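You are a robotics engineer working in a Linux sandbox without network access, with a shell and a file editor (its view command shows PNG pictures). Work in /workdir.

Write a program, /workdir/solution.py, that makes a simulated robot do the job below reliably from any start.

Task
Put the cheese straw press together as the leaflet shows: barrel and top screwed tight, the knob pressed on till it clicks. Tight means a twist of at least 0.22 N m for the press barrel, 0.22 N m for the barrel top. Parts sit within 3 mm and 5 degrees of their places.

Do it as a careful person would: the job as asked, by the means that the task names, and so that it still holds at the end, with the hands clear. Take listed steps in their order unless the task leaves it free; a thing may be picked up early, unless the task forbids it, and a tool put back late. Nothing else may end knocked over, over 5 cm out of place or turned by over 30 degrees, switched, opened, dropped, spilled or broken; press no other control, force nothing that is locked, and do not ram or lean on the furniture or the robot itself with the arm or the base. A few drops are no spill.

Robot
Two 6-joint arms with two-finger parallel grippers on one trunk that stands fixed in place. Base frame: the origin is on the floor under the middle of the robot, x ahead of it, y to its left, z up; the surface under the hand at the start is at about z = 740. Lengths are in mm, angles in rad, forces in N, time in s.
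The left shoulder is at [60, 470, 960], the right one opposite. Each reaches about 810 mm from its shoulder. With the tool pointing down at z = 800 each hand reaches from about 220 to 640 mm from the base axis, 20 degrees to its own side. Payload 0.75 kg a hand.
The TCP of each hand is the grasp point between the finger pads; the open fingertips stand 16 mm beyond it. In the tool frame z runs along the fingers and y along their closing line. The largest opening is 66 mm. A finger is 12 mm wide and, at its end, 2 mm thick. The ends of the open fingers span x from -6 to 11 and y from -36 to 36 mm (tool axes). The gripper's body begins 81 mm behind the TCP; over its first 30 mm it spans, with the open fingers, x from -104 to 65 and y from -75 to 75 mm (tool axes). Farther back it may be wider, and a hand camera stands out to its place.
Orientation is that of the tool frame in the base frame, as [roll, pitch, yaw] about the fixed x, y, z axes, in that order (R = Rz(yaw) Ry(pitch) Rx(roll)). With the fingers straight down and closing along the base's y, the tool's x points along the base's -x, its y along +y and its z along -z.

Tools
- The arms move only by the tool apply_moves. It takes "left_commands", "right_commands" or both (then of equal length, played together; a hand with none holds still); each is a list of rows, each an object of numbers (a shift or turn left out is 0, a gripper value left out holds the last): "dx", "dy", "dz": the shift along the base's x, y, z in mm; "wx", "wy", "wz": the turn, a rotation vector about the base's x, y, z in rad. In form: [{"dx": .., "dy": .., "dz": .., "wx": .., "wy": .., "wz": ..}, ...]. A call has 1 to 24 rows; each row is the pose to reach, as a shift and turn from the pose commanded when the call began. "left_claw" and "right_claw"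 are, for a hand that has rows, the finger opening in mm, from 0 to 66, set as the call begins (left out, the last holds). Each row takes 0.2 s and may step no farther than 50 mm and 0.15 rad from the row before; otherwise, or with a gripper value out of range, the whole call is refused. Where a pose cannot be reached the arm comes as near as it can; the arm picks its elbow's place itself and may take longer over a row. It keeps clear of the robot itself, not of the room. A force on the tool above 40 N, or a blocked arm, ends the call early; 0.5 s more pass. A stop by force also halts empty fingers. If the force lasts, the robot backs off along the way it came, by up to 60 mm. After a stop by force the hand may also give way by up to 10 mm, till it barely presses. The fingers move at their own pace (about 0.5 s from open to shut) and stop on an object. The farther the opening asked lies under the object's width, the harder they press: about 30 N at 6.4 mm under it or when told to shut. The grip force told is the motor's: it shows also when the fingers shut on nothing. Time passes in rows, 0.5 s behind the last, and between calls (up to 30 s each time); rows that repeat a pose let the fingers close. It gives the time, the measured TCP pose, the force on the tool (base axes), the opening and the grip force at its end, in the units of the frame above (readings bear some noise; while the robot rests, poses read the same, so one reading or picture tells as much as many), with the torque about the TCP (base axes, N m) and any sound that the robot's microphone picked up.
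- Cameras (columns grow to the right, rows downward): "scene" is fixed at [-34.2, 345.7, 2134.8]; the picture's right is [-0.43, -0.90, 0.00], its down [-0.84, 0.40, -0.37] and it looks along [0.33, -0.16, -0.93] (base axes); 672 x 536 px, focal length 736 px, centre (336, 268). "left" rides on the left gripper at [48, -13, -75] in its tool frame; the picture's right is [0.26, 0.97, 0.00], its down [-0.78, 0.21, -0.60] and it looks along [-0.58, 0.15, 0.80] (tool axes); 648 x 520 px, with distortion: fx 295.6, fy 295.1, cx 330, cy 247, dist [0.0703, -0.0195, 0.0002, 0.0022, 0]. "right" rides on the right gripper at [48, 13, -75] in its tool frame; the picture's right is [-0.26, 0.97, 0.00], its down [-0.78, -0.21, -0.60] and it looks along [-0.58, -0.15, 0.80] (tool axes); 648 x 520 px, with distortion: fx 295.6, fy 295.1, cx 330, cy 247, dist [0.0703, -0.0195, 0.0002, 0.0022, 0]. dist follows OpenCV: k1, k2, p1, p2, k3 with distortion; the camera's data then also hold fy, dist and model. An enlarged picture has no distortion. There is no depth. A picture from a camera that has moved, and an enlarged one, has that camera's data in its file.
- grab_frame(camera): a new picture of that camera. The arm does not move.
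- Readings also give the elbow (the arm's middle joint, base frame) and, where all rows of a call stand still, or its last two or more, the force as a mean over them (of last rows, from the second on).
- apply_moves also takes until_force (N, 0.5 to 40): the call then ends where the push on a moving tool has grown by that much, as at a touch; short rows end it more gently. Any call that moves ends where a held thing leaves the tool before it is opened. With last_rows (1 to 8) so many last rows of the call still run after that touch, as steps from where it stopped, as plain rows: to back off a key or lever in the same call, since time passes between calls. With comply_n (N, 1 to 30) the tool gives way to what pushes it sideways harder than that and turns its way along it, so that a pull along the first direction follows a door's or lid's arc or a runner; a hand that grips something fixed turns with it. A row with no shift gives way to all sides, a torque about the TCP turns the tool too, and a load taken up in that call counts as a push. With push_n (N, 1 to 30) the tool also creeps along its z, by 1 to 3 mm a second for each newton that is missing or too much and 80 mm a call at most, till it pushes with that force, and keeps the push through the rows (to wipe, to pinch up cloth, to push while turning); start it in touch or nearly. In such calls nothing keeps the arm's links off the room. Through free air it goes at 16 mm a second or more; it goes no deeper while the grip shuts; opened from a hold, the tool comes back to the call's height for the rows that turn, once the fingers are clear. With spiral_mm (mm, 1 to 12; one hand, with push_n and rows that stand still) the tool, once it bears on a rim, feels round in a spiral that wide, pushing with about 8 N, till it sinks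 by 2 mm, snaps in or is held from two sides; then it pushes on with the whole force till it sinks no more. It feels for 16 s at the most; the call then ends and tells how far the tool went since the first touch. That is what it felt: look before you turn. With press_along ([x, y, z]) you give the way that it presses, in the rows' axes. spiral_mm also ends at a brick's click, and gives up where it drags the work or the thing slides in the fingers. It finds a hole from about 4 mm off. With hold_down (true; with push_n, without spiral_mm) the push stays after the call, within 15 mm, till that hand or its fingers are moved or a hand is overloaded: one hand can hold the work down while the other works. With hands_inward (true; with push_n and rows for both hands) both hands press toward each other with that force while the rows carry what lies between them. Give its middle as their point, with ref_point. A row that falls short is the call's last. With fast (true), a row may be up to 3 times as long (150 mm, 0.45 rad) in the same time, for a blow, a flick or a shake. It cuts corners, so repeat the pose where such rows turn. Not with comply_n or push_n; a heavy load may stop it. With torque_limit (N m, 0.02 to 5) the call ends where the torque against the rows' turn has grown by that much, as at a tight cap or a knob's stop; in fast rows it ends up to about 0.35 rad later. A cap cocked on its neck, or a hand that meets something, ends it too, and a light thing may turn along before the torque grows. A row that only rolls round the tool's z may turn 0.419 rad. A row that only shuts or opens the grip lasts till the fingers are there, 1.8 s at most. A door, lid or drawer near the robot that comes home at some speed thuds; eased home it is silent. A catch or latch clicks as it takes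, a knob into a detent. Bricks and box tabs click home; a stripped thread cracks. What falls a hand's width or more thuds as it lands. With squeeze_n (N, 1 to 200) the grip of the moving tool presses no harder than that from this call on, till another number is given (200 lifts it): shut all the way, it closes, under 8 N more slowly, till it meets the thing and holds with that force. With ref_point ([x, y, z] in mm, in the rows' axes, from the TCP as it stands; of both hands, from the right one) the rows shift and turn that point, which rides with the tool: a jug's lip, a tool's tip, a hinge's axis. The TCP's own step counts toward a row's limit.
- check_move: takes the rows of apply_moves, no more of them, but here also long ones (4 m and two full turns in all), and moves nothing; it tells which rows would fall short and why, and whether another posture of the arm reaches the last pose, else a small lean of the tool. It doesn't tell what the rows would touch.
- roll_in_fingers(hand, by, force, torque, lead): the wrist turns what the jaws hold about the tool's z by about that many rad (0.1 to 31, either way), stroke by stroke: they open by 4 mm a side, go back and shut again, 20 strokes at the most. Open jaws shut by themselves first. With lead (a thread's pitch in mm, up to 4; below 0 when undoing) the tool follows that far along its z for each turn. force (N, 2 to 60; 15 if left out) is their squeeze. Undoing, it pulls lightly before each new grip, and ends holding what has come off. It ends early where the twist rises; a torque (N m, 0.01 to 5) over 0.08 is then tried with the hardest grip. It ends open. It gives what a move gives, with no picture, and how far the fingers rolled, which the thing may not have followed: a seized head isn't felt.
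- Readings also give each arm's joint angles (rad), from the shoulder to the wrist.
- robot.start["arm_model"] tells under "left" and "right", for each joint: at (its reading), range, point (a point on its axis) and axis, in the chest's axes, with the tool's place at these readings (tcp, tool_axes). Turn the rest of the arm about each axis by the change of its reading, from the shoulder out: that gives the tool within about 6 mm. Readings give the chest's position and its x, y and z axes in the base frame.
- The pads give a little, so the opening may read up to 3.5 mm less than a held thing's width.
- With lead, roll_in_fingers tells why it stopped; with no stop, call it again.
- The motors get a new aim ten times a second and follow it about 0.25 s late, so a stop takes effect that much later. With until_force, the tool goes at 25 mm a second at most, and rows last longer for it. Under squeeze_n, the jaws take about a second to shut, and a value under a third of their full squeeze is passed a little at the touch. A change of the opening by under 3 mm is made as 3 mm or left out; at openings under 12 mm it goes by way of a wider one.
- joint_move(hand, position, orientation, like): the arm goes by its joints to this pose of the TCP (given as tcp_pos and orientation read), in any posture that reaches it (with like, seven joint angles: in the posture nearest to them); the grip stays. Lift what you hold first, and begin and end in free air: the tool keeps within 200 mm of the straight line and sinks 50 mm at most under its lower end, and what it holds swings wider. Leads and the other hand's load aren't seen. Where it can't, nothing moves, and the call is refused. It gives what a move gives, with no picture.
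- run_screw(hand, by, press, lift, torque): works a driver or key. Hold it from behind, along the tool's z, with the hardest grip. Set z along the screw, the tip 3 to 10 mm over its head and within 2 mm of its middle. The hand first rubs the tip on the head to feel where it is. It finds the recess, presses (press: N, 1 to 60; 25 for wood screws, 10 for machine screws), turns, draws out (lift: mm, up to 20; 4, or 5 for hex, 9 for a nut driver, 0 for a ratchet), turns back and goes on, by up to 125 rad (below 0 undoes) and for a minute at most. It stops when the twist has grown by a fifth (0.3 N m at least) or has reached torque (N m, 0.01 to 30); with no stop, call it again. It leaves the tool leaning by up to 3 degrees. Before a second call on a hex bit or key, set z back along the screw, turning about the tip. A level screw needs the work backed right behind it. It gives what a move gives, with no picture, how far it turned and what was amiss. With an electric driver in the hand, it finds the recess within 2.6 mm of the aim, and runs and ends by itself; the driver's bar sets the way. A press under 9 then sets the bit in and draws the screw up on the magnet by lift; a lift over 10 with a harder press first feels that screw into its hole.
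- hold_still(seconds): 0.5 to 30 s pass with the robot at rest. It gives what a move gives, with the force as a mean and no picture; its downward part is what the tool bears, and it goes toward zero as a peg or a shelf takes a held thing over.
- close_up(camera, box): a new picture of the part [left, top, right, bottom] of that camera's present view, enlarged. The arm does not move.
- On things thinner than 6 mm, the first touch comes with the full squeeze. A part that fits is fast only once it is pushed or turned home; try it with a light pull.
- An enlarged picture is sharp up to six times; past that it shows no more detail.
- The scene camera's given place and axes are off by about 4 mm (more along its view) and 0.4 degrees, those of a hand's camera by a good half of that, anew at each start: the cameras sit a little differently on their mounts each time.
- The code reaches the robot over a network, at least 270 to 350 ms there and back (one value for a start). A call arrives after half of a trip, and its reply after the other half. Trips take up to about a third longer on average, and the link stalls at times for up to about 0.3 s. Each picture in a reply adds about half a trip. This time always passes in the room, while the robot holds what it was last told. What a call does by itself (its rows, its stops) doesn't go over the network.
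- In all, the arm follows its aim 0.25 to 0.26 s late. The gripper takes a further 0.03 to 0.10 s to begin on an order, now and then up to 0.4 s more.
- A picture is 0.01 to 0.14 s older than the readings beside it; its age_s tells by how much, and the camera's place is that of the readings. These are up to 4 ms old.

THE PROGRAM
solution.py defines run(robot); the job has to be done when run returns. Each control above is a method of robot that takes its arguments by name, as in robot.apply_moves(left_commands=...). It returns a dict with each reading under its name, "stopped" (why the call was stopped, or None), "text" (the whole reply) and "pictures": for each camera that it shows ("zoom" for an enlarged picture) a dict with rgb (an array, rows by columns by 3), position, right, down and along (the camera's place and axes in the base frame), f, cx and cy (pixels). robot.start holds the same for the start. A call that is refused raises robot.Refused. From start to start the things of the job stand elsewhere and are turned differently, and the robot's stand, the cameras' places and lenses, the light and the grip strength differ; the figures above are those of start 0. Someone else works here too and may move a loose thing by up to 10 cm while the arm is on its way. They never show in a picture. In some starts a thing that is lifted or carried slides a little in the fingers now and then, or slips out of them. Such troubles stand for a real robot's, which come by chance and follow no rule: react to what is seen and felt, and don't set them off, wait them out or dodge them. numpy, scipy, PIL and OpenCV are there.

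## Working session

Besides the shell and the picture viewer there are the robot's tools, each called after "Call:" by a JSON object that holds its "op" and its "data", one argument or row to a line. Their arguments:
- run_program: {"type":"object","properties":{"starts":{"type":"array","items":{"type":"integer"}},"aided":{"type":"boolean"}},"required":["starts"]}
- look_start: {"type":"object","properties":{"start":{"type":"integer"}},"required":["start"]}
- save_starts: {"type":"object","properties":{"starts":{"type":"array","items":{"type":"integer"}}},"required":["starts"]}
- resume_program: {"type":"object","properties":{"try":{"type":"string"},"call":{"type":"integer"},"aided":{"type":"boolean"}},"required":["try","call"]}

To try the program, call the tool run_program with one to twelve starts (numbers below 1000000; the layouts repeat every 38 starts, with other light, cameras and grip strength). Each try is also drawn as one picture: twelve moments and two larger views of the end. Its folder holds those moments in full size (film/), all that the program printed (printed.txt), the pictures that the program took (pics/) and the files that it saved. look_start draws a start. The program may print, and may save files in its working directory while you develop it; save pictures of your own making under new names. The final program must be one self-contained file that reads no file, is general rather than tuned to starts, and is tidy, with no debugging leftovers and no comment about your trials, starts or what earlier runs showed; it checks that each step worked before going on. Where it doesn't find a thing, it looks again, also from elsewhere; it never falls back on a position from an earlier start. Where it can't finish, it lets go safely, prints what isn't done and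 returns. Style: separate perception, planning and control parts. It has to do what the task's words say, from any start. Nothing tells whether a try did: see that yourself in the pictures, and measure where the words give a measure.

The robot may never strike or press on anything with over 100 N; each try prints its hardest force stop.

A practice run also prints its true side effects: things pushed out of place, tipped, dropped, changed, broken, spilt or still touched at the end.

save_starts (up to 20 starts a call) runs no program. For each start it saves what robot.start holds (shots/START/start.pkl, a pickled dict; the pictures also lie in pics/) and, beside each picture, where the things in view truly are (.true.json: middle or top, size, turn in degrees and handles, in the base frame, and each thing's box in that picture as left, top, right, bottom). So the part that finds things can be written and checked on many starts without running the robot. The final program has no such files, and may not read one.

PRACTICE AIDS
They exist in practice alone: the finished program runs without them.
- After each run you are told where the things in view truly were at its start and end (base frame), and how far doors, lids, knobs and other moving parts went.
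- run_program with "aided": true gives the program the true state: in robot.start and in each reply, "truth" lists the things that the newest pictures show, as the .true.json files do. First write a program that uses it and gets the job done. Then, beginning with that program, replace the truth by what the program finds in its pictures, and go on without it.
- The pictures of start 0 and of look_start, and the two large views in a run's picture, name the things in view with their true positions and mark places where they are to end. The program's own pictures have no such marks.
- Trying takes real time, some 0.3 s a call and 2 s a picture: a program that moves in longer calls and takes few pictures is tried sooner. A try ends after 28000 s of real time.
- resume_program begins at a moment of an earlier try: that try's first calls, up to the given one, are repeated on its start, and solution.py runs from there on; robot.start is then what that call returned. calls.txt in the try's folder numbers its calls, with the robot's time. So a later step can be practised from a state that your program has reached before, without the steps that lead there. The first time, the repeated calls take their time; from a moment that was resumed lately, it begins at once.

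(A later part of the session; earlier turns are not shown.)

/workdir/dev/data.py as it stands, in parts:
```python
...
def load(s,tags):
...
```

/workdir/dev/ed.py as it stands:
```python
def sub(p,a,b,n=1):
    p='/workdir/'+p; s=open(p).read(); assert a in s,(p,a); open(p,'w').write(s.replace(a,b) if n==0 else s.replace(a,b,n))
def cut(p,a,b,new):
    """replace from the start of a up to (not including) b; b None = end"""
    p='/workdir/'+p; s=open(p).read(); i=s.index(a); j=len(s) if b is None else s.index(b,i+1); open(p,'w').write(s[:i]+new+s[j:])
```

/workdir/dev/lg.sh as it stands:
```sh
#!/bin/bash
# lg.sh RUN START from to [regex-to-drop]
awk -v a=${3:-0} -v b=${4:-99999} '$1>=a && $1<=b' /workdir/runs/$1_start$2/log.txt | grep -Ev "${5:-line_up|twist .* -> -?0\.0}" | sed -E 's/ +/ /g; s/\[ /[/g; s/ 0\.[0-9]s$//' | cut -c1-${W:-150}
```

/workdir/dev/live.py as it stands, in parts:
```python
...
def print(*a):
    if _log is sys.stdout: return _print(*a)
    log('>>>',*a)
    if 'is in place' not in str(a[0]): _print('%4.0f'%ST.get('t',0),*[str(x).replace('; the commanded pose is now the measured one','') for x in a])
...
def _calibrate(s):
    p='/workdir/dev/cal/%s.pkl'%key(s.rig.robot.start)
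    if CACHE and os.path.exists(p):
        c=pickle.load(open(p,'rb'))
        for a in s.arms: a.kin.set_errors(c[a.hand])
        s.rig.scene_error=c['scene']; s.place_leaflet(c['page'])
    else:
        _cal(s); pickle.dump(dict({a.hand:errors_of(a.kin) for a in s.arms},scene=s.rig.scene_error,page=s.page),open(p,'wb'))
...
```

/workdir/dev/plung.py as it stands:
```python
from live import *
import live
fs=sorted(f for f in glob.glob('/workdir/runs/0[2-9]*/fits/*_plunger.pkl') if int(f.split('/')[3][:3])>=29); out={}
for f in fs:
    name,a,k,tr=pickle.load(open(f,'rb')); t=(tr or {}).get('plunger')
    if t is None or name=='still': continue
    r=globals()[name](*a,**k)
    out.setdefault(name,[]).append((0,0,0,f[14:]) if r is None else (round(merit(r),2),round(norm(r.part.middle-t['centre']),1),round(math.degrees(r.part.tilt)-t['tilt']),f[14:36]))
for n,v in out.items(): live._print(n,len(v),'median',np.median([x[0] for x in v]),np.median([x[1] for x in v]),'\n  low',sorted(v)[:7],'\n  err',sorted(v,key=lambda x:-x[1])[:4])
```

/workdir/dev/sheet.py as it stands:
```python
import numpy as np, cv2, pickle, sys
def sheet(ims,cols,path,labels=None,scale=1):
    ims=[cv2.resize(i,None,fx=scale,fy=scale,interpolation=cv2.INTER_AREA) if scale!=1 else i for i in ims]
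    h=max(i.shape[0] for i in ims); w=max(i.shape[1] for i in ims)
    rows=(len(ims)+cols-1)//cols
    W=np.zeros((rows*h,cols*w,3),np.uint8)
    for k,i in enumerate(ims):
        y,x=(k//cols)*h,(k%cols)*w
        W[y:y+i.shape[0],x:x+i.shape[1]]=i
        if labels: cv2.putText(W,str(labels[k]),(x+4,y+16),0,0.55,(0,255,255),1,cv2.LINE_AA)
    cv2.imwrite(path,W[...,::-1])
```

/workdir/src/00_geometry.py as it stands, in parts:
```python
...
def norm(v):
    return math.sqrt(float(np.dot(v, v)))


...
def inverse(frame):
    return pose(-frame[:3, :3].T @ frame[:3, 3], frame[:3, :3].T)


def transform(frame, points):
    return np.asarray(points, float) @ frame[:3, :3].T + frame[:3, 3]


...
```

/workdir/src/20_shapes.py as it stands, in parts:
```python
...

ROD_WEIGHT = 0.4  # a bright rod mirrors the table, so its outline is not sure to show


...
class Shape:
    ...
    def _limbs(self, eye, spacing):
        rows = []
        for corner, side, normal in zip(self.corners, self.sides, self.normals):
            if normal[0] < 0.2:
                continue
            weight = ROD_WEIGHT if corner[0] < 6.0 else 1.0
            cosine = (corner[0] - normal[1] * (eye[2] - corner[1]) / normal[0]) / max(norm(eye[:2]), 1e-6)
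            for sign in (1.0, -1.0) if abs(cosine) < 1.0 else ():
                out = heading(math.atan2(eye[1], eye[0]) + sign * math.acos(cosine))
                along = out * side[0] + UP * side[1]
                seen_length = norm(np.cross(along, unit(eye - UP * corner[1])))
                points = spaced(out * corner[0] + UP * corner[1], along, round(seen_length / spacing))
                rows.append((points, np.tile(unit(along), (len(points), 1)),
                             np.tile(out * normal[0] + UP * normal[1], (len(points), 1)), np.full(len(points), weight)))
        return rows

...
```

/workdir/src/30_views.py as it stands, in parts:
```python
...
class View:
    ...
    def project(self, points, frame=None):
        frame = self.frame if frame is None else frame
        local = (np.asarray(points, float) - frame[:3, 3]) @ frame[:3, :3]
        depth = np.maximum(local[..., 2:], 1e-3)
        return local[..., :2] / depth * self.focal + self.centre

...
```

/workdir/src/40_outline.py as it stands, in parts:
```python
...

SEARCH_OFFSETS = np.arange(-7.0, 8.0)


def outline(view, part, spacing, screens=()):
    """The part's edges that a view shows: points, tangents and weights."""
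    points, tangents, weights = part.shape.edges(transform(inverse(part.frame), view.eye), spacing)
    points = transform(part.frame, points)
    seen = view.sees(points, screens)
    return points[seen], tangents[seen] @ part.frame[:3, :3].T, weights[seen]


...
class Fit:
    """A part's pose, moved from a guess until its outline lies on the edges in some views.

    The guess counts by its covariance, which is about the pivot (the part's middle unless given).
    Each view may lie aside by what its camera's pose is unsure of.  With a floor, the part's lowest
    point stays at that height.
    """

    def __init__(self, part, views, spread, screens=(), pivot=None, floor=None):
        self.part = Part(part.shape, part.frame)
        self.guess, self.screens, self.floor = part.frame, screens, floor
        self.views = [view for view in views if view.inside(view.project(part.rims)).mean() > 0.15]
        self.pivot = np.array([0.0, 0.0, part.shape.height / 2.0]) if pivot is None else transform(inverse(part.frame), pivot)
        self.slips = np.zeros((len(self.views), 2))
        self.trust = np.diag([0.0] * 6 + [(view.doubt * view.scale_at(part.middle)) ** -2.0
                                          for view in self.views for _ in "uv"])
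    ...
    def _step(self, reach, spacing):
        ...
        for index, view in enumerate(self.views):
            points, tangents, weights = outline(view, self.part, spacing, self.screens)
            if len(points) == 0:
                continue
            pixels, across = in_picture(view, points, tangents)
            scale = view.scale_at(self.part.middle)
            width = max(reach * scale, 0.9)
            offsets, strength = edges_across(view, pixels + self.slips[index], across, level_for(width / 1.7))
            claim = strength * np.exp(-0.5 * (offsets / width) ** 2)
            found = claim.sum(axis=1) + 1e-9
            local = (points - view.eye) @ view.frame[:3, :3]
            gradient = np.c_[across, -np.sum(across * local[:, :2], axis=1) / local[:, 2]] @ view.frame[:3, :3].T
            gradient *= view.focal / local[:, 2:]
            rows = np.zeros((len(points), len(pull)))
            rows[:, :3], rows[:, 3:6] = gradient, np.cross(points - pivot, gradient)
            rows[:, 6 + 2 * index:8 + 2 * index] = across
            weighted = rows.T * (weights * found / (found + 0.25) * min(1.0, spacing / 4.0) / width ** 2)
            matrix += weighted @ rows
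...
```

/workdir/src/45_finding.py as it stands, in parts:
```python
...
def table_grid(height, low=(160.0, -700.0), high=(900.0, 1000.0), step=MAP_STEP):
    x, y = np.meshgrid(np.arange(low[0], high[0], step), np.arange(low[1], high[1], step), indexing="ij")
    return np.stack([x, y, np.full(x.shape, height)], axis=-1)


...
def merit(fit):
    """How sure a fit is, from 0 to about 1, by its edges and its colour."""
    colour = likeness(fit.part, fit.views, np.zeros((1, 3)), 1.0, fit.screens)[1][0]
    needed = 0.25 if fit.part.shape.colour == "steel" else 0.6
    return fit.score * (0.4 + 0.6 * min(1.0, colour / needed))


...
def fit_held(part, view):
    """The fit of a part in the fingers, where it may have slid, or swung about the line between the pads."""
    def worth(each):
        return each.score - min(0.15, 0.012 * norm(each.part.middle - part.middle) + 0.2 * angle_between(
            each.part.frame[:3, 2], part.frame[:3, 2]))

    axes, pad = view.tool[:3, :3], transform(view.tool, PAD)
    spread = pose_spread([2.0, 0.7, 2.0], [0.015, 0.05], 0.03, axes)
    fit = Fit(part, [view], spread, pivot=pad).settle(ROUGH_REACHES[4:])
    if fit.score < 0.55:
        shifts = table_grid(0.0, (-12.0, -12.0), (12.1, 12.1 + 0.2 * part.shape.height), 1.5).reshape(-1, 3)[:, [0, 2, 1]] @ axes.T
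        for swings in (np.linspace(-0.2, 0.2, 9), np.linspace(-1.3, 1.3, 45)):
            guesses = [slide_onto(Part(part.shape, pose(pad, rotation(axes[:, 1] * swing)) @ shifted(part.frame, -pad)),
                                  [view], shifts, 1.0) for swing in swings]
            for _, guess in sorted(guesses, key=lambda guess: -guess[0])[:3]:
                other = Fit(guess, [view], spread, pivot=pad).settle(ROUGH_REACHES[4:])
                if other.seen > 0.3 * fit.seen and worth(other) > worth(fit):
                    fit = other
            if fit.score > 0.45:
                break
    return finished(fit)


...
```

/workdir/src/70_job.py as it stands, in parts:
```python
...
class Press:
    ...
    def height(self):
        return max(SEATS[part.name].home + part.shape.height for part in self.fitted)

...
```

```bash
cd /workdir && W=420 dev/lg.sh 039 51 0 230 xxx | grep find; dev/lg.sh 039 51 195 375 "line_up|hold |still|advance|fit_held" | head -40
```

```text
 201 #81 find ['ring', 'die', 'barrel', 'plunger', 'yoke', 'top', 'collar', 'knob'] top 0.71 [543. 268. 748.] 1; die 0.69 [326. 196. 745.] 1; yoke 0.69 [457. 661. 753.] 0; ring 0.69 [430. 250. 757.] 1; knob 0.68 [412. 144. 754.] 1; barrel 0.63 [335. 338. 793.] 0; collar 0.63 [438. 83. 749.] 3; plunger 0.51 [383. -289. 753.] 97;
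 201 #81 find ['ring', 'die', 'barrel', 'plunger', 'yoke', 'top', 'collar', 'knob'] top 0.71 [543. 268. 748.] 1; die 0.69 [326. 196. 745.] 1; yoke 0.6
 201 #81 plan_moving_grasp ring None
 201 #81 plan_moving_grasp ring left 0.5 [0. 26. 0.] [0.5 0.4 1.7 0. 1. -0.1]
 221 #83 refit ring 0.62/0.62 [430.2 250.6 738.5] err [-5. 0.6 -1.5] tilt 0.6/0
 221 #83 plan_moving_grasp ring left 0.1 [0. 26. 0.] [0.5 0.4 1.7 0. 1. -0.1]
 229 #87 grip left True 58.0 58.6 N 33.0
 231 #88 stand
 242 #95 plan_moving_grasp ring None 1.0s
 242 #95 plan_moving_grasp ring left 0.1 [0. 26. 0.] [0.1 0.4 1.7 0. 1. -0.1]
 245 #97 refit ring 0.63/0.63 [484.8 403.9 738.6] err [-5.3 0.9 -1.4] tilt 0.2/0
 245 #97 plan_moving_grasp ring left 0.1 [0. 26. 0.] [0.1 0.4 1.7 0. 1. -0.1]
 257 #103 grip left True 57.6 58.6 N 33.0
 259 #104 stand
 269 #111 plan_moving_grasp ring None 1.3s
 269 #111 plan_moving_grasp ring left 0.1 [0. 26. 0.] [0.1 0.4 1.7 0. 1. -0.1]
 272 #113 refit ring 0.61/0.61 [483. 403.4 738.6] err [-5.2 0.4 -1.4] tilt 0.6/0
 272 #113 plan_moving_grasp ring left 0.1 [0. 26. 0.] [0.2 0.4 1.7 0. 1. -0.1]
 280 #117 grip left True 57.8 58.6 N 33.5
 282 #118 stand
 292 #125 plan_moving_grasp ring None 1.2s
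 292 #125 plan_moving_grasp ring left 0.1 [0. 26. 0.] [0.1 0.4 1.7 0. 1. -0.1]
 295 #127 refit ring 0.63/0.63 [482.7 403.8 738.5] err [-5.3 0.8 -1.5] tilt 0.2/0
 295 #127 plan_moving_grasp ring left 0.1 [0. 26. 0.] [0.1 0.4 1.7 0. 1. -0.1]
 305 #132 grip left True 57.8 58.6 N 33.0
 307 #133 stand
 317 #140 plan_moving_grasp ring None 1.2s
 317 #140 plan_moving_grasp ring left 0.1 [0. 26. 0.] [0.1 0.4 1.7 0. 1. -0.1]
 320 #142 refit ring 0.64/0.64 [482.9 404.2 738.6] err [-5.2 1.1 -1.4] tilt 0.3/0
 320 #142 plan_moving_grasp ring left 0.1 [0. 26. 0.] [0.1 0.4 1.7 0. 1. -0.1]
 328 #146 grip left True 57.8 58.6 N 33.1
 330 #147 stand
 340 #154 plan_moving_grasp ring None 1.1s
 340 #154 plan_moving_grasp ring left 0.1 [0. 26. 0.] [0.1 0.4 1.7 0. 1. -0.1]
 343 #156 refit ring 0.63/0.63 [483.5 403.6 738.6] err [-4.6 0.6 -1.4] tilt 0.4/0
 343 #156 plan_moving_grasp ring left 0.1 [0. 26. 0.] [0.1 0.4 1.7 0. 1. -0.1]
 357 #163 grip left True 58.0 58.6 N 33.1
 359 #164 stand
 370 #171 >>> Trouble with the ring: the ring cannot be stood where both hands reach it.
 370 #171 recover
 374 #174 plan_moving_grasp ring None 1.1s
```

```bash
cd /workdir && dev/lg.sh 039 39 335 600 "twist|hold |still" | head -80
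```

```text
 346 #163 refit plunger 0.69/0.69 [623.1 -192. 739.6] err [5.1 2.1 -0.5] tilt 1.0/0
 346 #163 plan_moving_grasp plunger right 2.7 [0.8 130. 0. ] [0.2 0.5 1.5 0.8 0.7 -1.3]
 348 #164 line_up right [0. 0. -0.5] F [-6.1 -1.8 0.6] Mz 0.07 op 26.0
 351 #166 advance right z 878 [-0.5 -0. -0.9] [] F [-6.5 -2.2 1.1] Mz 0.06 op 26.0
 353 #167 grip right True 8.5 10.0 N 32.6
 355 #168 stand
 355 #169 fit_held plunger 0.43/0.43 [621.7 -192.1 781.2] err [5.2 2.2 26.2] tilt 1.4/0
 360 #171 fit_held plunger 0.32/0.32 [450.7 124. 781.5] err [3. 0.3 27.5] tilt 0.7/1
 366 #174 >>> Trouble with the plunger: the right hand has met something.
 366 #174 recover
 371 #177 stand
 371 #178 fit_held plunger 0.29/0.29 [451. 124.6 804.1] err [3.9 1.7 27.1] tilt 1.0/1
 374 #180 fit_held plunger 0.30/0.30 [450. 120.6 780.6] err [4.2 0.8 27.6] tilt 0.2/1
 378 #182 lay_down
 378 #183 fit_held plunger 0.28/0.28 [452.2 128.8 766.8] err [4.6 3.8 26.8] tilt 1.5/1
 387 #186 fit_held plunger 0.33/0.33 [552.3 -234.8 782. ] err [-11.4 0. 11.4] tilt 76.3/76
 390 #187 line_up right [1.2 -0. 2. ] F [-2.7 -2.5 3.3] Mz 0.01 op 8.7
 392 #188 advance right z 760 [1.6 1.4 1.6] [1.5] F [-3.6 -2.9 6.9] Mz -0.02 op 8.7
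 394 #189 advance right z 760 [3.1 2.2 1.5] [4.] F [-4.8 -3.6 11.3] Mz 0.00 op 8.7
 411 #195 fit_upright barrel 0.67/0.67 [350.6 56.3 762.9] err [3.7 -0.7 -2.1] tilt 0.0/0
 411 #195 fit_upright barrel 0.68/0.68 [350.6 56.4 763. ] err [3.6 -0.6 -2. ] tilt 0.1/0
 411 #195 fit_on_axis plunger 0.24/0.14 [348.3 59.3 754.6] err [-138.9 298.2 73.6] tilt 1.0/96
 411 #195 plan_fitting_grasp plunger None
 411 #195 plan_moving_grasp plunger right 3.0 [1.4 85. 0. ] [0.6 0.4 1.9 -0.3 0.7 -2.3]
 426 #199 refit plunger None [488.0, -240.0, 763.0] [466.2 -233.7 764.1]
 434 #202 find ['plunger'] plunger 0.36 [498. -238. 754.] 94;
 439 #204 refit plunger None [488.0, -240.0, 763.0] [497.7 -238.5 754.1]
 444 #206 find ['plunger'] plunger 0.44 [348. -166. 783.] 80;
 453 #208 refit plunger None [488.0, -240.0, 763.0] [348.3 -166. 782.9]
 459 #217 find ['plunger'] plunger 0.44 [494. -237. 761.] 96;
 476 #219 refit plunger 0.42/0.40 [575. -239.3 769.4] err [5.3 0.1 -0.8] tilt 95.0/96
 476 #219 plan_moving_grasp plunger right 2.2 [1.4 85. 0. ] [0.6 0.4 1.7 -0.2 0.8 -2.4]
 484 #222 refit plunger 0.38/0.38 [569.6 -245.5 760.3] err [0.3 0.1 -11.1] tilt 95.9/96
 484 #222 plan_moving_grasp plunger None
 484 #222 plan_moving_grasp plunger None
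 484 #222 plan_moving_grasp plunger None
 484 #222 plan_any_grasp plunger right 5.1 [1.6 6. 0. ] [0.4 0.8 1.1 -0. 1.2 -2.6] 1.0s
 490 #224 refit plunger 0.54/0.54 [574. -240.1 772.6] err [4.6 2. -0.3] tilt 97.0/96
 490 #224 plan_any_grasp plunger right 0.7 [1.8 60. 3.1] [0.4 0.8 1.1 0.1 1.4 0.5]
 490 #224 plan_any_grasp plunger right 0.7 [1.8 60. 3.1] [0.4 0.8 1.1 0.1 1.4 0.5]
 500 #227 refit plunger 0.59/0.57 [574.1 -240.1 769.9] err [4.4 3.2 0.3] tilt 94.6/96
 500 #227 plan_any_grasp plunger right 0.4 [1.8 60. 3.1] [0.4 0.8 1. 0.1 1.5 0.5]
 510 #231 line_up right [0.2 -0. 0.5] F [1.5 0.6 1.6] Mz 0.05 op 25.8
 513 #233 advance right z 774 [0.6 -0.1 0.8] [] F [1.7 0.8 1.7] Mz 0.02 op 25.8
 515 #234 grip right True 8.7 10.0 N 32.9
 517 #235 lay_down
 517 #236 fit_held plunger 0.59/0.35 [574.5 -238.3 814. ] err [5. 1.9 -1.8] tilt 96.2/96
 520 #238 fit_held plunger 0.65/0.38 [593.7 -383.1 805.8] err [5.2 1.6 -2.3] tilt 96.4/96
 523 #239 line_up right [-0.2 -0.9 0.2] F [1.8 0.4 1.1] Mz 0.01 op 8.7
 525 #240 advance right z 765 [0.3 -0.9 -0.4] [1.5] F [-7.6 -1. 3.2] Mz -0.03 op 8.7
 528 #242 plan_fitting_grasp plunger None
 528 #242 plan_moving_grasp plunger right 2.4 [1.4 85. 0. ] [0.4 0.4 1.8 -0.3 0.8 -2.2]
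 536 #245 refit plunger 0.61/0.61 [594.1 -384.7 759.8] err [4.9 1.7 -2. ] tilt 96.1/96
 536 #245 plan_moving_grasp plunger right 1.8 [1.4 85. 0. ] [0.4 0.4 1.8 -0.3 0.8 -2.2]
 539 #246 line_up right [0.3 0.1 -0.1] F [-4.3 -1.2 1.5] Mz -0.05 op 25.8
 542 #248 advance right z 759 [0.4 -0.5 -0. ] [] F [-4.5 -1.8 1.7] Mz -0.02 op 25.8
 544 #249 grip right True 8.5 10.0 N 33.2
 546 #250 stand
 546 #251 fit_held plunger 0.29/0.29 [592.4 -389.1 801.7] err [4.2 -0.1 -3.2] tilt 95.5/96
 552 #252 joint_move right [1.2 0.8 0. 1.2 0. -0.2 -0. ]
 556 #255 fit_held plunger 0.74/0.74 [304.4 249. 781.2] err [2.4 0.7 0.2] tilt 0.5/1
 561 #257 line_up right [-1. 0.2 -1.3] F [-3.4 -8.8 2.3] Mz -0.01 op 8.5
 563 #258 advance right z 830 [1.6 -0.3 -0.8] [1.5] F [-2.2 -6.2 2.6] Mz -0.04 op 8.5
 567 #260 plan_fitting_grasp plunger left 0.8 [0. 130. 0.] [0.8 -0. 2. -0.1 1.2 0. ]
 567 #260 >>> Trouble with the plunger: there is no free way for the right arm.
 567 #260 recover
 578 #265 joint_move right [0.4 0.2 0. 1.8 0. 0.2 -0. ]
 590 #269 fit_upright barrel 0.65/0.65 [350.2 55.4 763. ] err [4.2 -0.6 -2. ] tilt 0.0/0
 590 #269 fit_upright barrel 0.65/0.65 [350.2 55.4 763.1] err [4.2 -0.6 -1.9] tilt 0.0/0
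 590 #269 fit_on_axis plunger 0.24/0.14 [349.7 55.2 752.4] err [43.3 -194.9 12.4] tilt 0.3/0
 590 #269 plan_fitting_grasp plunger left 0.6 [0. 130. 0.] [0.8 -0. 2. -0.1 1.2 0. ]
 594 #271 refit plunger 0.75/0.75 [308.1 250.1 739.5] err [2.3 -0.1 -0.5] tilt 0.2/0
 594 #271 plan_fitting_grasp plunger left 0.2 [0. 130. 0.] [0.8 0. 2. -0.1 1.2 0. ]
 596 #272 line_up left [0.7 -0.4 1.1] F [0.2 -0.2 2. ] Mz 0.03 op 26.0
 599 #274 advance left z 879 [0.2 0.6 0.3] [] F [0.7 0.1 2.4] Mz 0.03 op 26.0
```

```bash
cd /workdir && cat > dev/show.py <<'E'
"""python dev/show.py RUN n n n: replay stored fits, prior in red, result in green."""
from live import *
from sheet import sheet
ims=[]; labs=[]
for n in sys.argv[2:]:
  for f in sorted(glob.glob('/workdir/runs/%s/fits/%s*.pkl'%(sys.argv[1],n))):
    name,a,k,tr=pickle.load(open(f,'rb'))
    if name=='still': continue
    r=globals()[name](*a,**k); v=next(x[0] if isinstance(x,list) else x for x in a if isinstance(x,View) or (isinstance(x,list) and x and isinstance(x[0],View)))
    im=v.rgb.copy(); t=(tr or {}).get(a[0].name)
    for p,c in ((a[0],(255,0,0)),(r and r.part,(0,255,0))):
        if isinstance(p,Part):
            P,T,W=outline(v,p,p.shape.size/25,())
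            for x in v.project(P): cv2.circle(im,tuple((x*16).round().astype(int)),20,c,-1,cv2.LINE_AA,4)
    print(f[14:],'None' if r is None else '%.2f/%.2f seen %.0f'%(r.score,merit(r),r.seen),t and r and r.part.middle-t['centre'],'prior',t and isinstance(a[0],Part) and a[0].middle-t['centre'])
    ims.append(cv2.resize(im,(648,520))); labs.append(os.path.basename(f))
sheet(ims,2 if len(ims)in(2,4) else 3,'/tmp/s.png',labs,scale=0.7)
E
python dev/show.py 039_start39 169 199 204 208 219 222
```

```text
039_start39/fits/169_fit_held_plunger.pkl 0.41/0.41 seen 139 [ 5.2  2.2 26.1] prior [ 4.9  1.6 26.9]
039_start39/fits/199_refit_plunger.pkl None None prior [-21.8   6.3   1.1]
039_start39/fits/204_refit_plunger.pkl None None prior [ 9.7  1.5 -8.9]
039_start39/fits/208_refit_plunger.pkl None None prior [-139.7   74.    19.9]
039_start39/fits/219_refit_plunger.pkl 0.42/0.39 seen 661 [ 5.3  0.1 -0.9] prior [ 5.7  3.2 -2.4]
039_start39/fits/222_refit_plunger.pkl 0.37/0.37 seen 272 [  0.2   0.1 -11.1] prior [ 5.3  0.1 -0.8]
```

View /tmp/s.png

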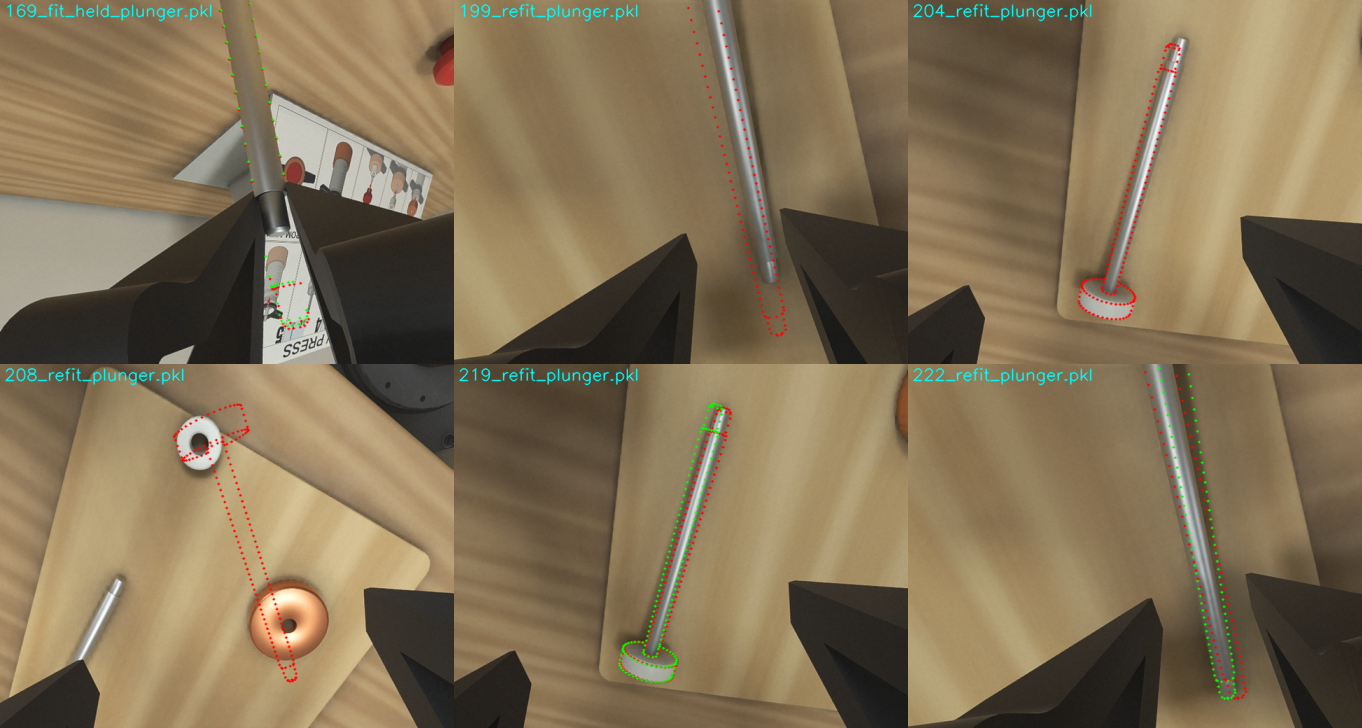

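```bash
cd /workdir && cat > /tmp/e.py <<'E'
import sys; sys.path.insert(0,'/workdir/dev')
from ed import *
sub('src/40_outline.py','''            claim = strength * np.exp(-0.5 * (offsets / width) ** 2)
''','''            thin = np.linalg.norm(transform(inverse(frame), points)[:, :2], axis=1) < ROD_RADIUS
            width = np.maximum(width, thin * ROD_BLUR * scale)
            claim = strength * np.exp(-0.5 * (offsets / width[:, None]) ** 2)
''')
sub('src/20_shapes.py','''ROD_WEIGHT = 0.4  # a bright rod mirrors the table, so its outline is not sure to show
''','''# A bright rod mirrors the table at its sides, so its outline shows weakly and too narrow.
ROD_RADIUS, ROD_WEIGHT, ROD_BLUR = 5.2, 0.6, 1.2
''')
sub('src/20_shapes.py','corner[0] < 6.0','corner[0] < ROD_RADIUS')
sub('src/45_finding.py','''        shifts = table_grid(0.0, (-12.0, -12.0), (12.1, 12.1 + 0.2 * part.shape.height), 1.5).reshape(-1, 3)[:, [0, 2, 1]] @ axes.T
''','''        length, axis = 12.0 + 0.2 * part.shape.height, part.frame[:3, 2]
        shifts = table_grid(0.0, (-12.0, -length), (12.1, length), 1.5).reshape(-1, 3)[:, :2] @ [np.cross(axes[:, 1], axis), axis]
''')
sub('dev/plung.py',"    r=globals()[name](*a,**k)\n","    if name=='fit_on_axis' and t['tilt']>10: name2='absent'\n    else: name2=name\n    r=globals()[name](*a,**k); name=name2\n")
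sub('dev/plung.py',"f[14:36]","f[14:35]")
sub('dev/plung.py',"fs=sorted","ROD_WEIGHT_,ROD_BLUR_=map(float,sys.argv[1:3]); live.ROD_WEIGHT=ROD_WEIGHT_; live.ROD_BLUR=ROD_BLUR_\nfs=sorted")
sub('dev/plung.py',"sorted(v)[:7],","sorted(v)[:7] if n!='absent' else sorted(v)[-3:],")
E
python /tmp/e.py; (python dev/plung.py 0.6 1.2 > /tmp/r0.txt 2>&1 & python dev/plung.py 1.0 1.2 > /tmp/r1.txt 2>&1; wait); cat /tmp/r0.txt /tmp/r1.txt | sed "s/np.float64//g; s/_start/s/g; s/fits.//g; s/[()']//g"
```

```text
refit 98 median 0.74 3.8499999999999996 
  low [0, 0, 0, 039s39/208_refit_plunger.pkl, 0.42, 4.7, 0, 031s10/184_, 0.46, 4.4, 0, 031s42/218_, 0.49, 18.8, 1, 039s39/199_, 0.5, 4.8, -1, 039s39/219_, 0.51, 1.9, 0, 031s10/219_, 0.52, 5.4, -1, 039s39/204_] 
  err [0.49, 18.8, 1, 039s39/199_, 0.52, 15.4, 0, 039s39/227_, 0.6, 12.1, 0, 039s39/222_, 0.63, 7.7, 0, 029s13/213_]
absent 14 median 0.19 353.25 
  low [0.2, 354.7, -96, 030s10/208_, 0.21, 352.0, -95, 029s10/212_, 0.24, 352.5, -95, 029s10/219_] 
  err [0.18, 492.1, -96, 031s10/204_, 0.19, 355.6, -95, 030s10/180_, 0.17, 354.9, -96, 030s10/187_, 0.18, 354.8, -96, 030s10/194_]
fit_held 93 median 0.73 3.9 
  low [0.2, 27.9, 2, 039s48/246_, 0.21, 29.4, 8, 039s48/248_, 0.23, 28.6, 2, 031s10/175_, 0.23, 43.6, 25, 031s10/177_, 0.33, 5.1, 0, 039s39/251_, 0.39, 5.9, 0, 039s39/238_, 0.4, 6.1, 0, 039s39/236_] 
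  err [0.23, 43.6, 25, 031s10/177_, 0.21, 29.4, 8, 039s48/248_, 0.23, 28.6, 2, 031s10/175_, 0.2, 27.9, 2, 039s48/246_]
fit_on_axis 28 median 0.45 3.3 
  low [0.14, 200.0, 0, 039s39/269_, 0.41, 3.1, 0, 039s39/290_, 0.41, 4.1, 0, 031s46/230_, 0.42, 3.0, 0, 031s10/266_, 0.43, 3.4, 0, 031s39/248_, 0.44, 3.2, 0, 030s44/216_, 0.44, 3.2, 0, 031s40/262_] 
  err [0.14, 200.0, 0, 039s39/269_, 0.45, 6.9, 0, 030s16/258_, 0.46, 5.4, 0, 030s45/243_, 0.45, 5.2, 0, 029s13/258_]
refit 98 median 0.75 3.9 
  low [0, 0, 0, 039s39/208_refit_plunger.pkl, 0.45, 4.5, 0, 031s10/184_, 0.48, 4.4, 1, 031s10/186_, 0.5, 5.0, -1, 039s39/219_, 0.51, 1.9, 0, 031s10/219_, 0.51, 16.8, 0, 039s39/199_, 0.52, 4.8, 0, 031s42/218_] 
  err [0.51, 16.8, 0, 039s39/199_, 0.55, 15.3, 0, 039s39/227_, 0.62, 11.8, 0, 039s39/222_, 0.68, 7.9, 0, 029s13/213_]
absent 14 median 0.19 353.15 
  low [0.2, 351.9, -95, 029s10/212_, 0.2, 352.4, -95, 029s10/219_, 0.2, 354.7, -96, 030s10/187_] 
  err [0.19, 492.1, -95, 031s10/204_, 0.19, 355.7, -95, 030s10/180_, 0.17, 354.8, -96, 030s10/194_, 0.2, 354.7, -96, 030s10/187_]
fit_held 93 median 0.76 4.2 
  low [0.2, 27.9, 2, 039s48/246_, 0.21, 29.4, 8, 039s48/248_, 0.23, 28.6, 2, 031s10/175_, 0.23, 43.6, 25, 031s10/177_, 0.33, 5.2, 0, 039s39/251_, 0.39, 5.9, 0, 039s39/238_, 0.41, 6.2, 0, 039s39/236_] 
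  err [0.23, 43.6, 25, 031s10/177_, 0.21, 29.4, 8, 039s48/248_, 0.23, 28.6, 2, 031s10/175_, 0.2, 27.9, 2, 039s48/246_]
fit_on_axis 28 median 0.46 3.25 
  low [0.13, 200.3, 0, 039s39/269_, 0.42, 3.0, 0, 031s10/266_, 0.42, 3.2, 0, 039s39/290_, 0.42, 4.1, 0, 031s46/230_, 0.43, 3.4, 0, 031s39/248_, 0.44, 3.2, 0, 031s40/262_, 0.44, 4.1, 0, 031s43/242_] 
  err [0.13, 200.3, 0, 039s39/269_, 0.46, 6.9, 0, 030s16/258_, 0.47, 5.5, 0, 030s45/243_, 0.46, 5.2, 0, 029s13/258_]
```

```bash
cd /workdir && cat > /tmp/e.py <<'E'
import sys; sys.path.insert(0,'/workdir/dev')
from ed import *
sub('src/20_shapes.py','''# A bright rod mirrors the table at its sides, so its outline shows weakly and too narrow.
ROD_RADIUS, ROD_WEIGHT, ROD_BLUR = 5.2, 0.6, 1.2


''','')
sub('src/20_shapes.py','''            weight = ROD_WEIGHT if corner[0] < ROD_RADIUS else 1.0
''','')
sub('src/20_shapes.py','np.full(len(points), weight)','np.ones(len(points))')
sub('src/40_outline.py','''SEARCH_OFFSETS = np.arange(-7.0, 8.0)
''','''SEARCH_OFFSETS = np.arange(-7.0, 8.0)
ROD_RADIUS, ROD_BLUR = 5.2, 1.2
''')
sub('src/40_outline.py','''    Each view may lie aside by what its camera's pose is unsure of.  With a floor, the part's lowest
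    point stays at that height.
''','''    Each view may lie aside by what its camera's pose is unsure of.  With a floor, the part's lowest
    point stays at that height.  A bright rod mirrors the table at its sides and looks too thin, so
    its edges are matched more loosely.
''')
sub('dev/plung.py',"ROD_WEIGHT_,ROD_BLUR_=map(float,sys.argv[1:3]); live.ROD_WEIGHT=ROD_WEIGHT_; live.ROD_BLUR=ROD_BLUR_\n","")
E
python /tmp/e.py; python dev/show.py 039_start39 169 171 199 204 222 227
```

```text
039_start39/fits/169_fit_held_plunger.pkl 0.60/0.60 seen 254 [ 4.9  2.  26. ] prior [ 4.9  1.6 26.9]
039_start39/fits/171_fit_held_plunger.pkl 0.75/0.75 seen 157 [ 2.2 -5.   2. ] prior [ 1.7  0.1 27.3]
039_start39/fits/199_refit_plunger.pkl 0.51/0.51 seen 477 [-12.3  -0.  -11.4] prior [-21.8   6.3   1.1]
039_start39/fits/204_refit_plunger.pkl 0.53/0.53 seen 998 [ 4.8  0.1 -0.4] prior [ 9.7  1.5 -8.9]
039_start39/fits/222_refit_plunger.pkl 0.62/0.62 seen 592 [ -0.6   0.4 -11.8] prior [ 5.3  0.1 -0.8]
039_start39/fits/227_refit_plunger.pkl 0.55/0.55 seen 680 [ 10.7   2.9 -10.5] prior [ 4.6  2.  -0.3]
```

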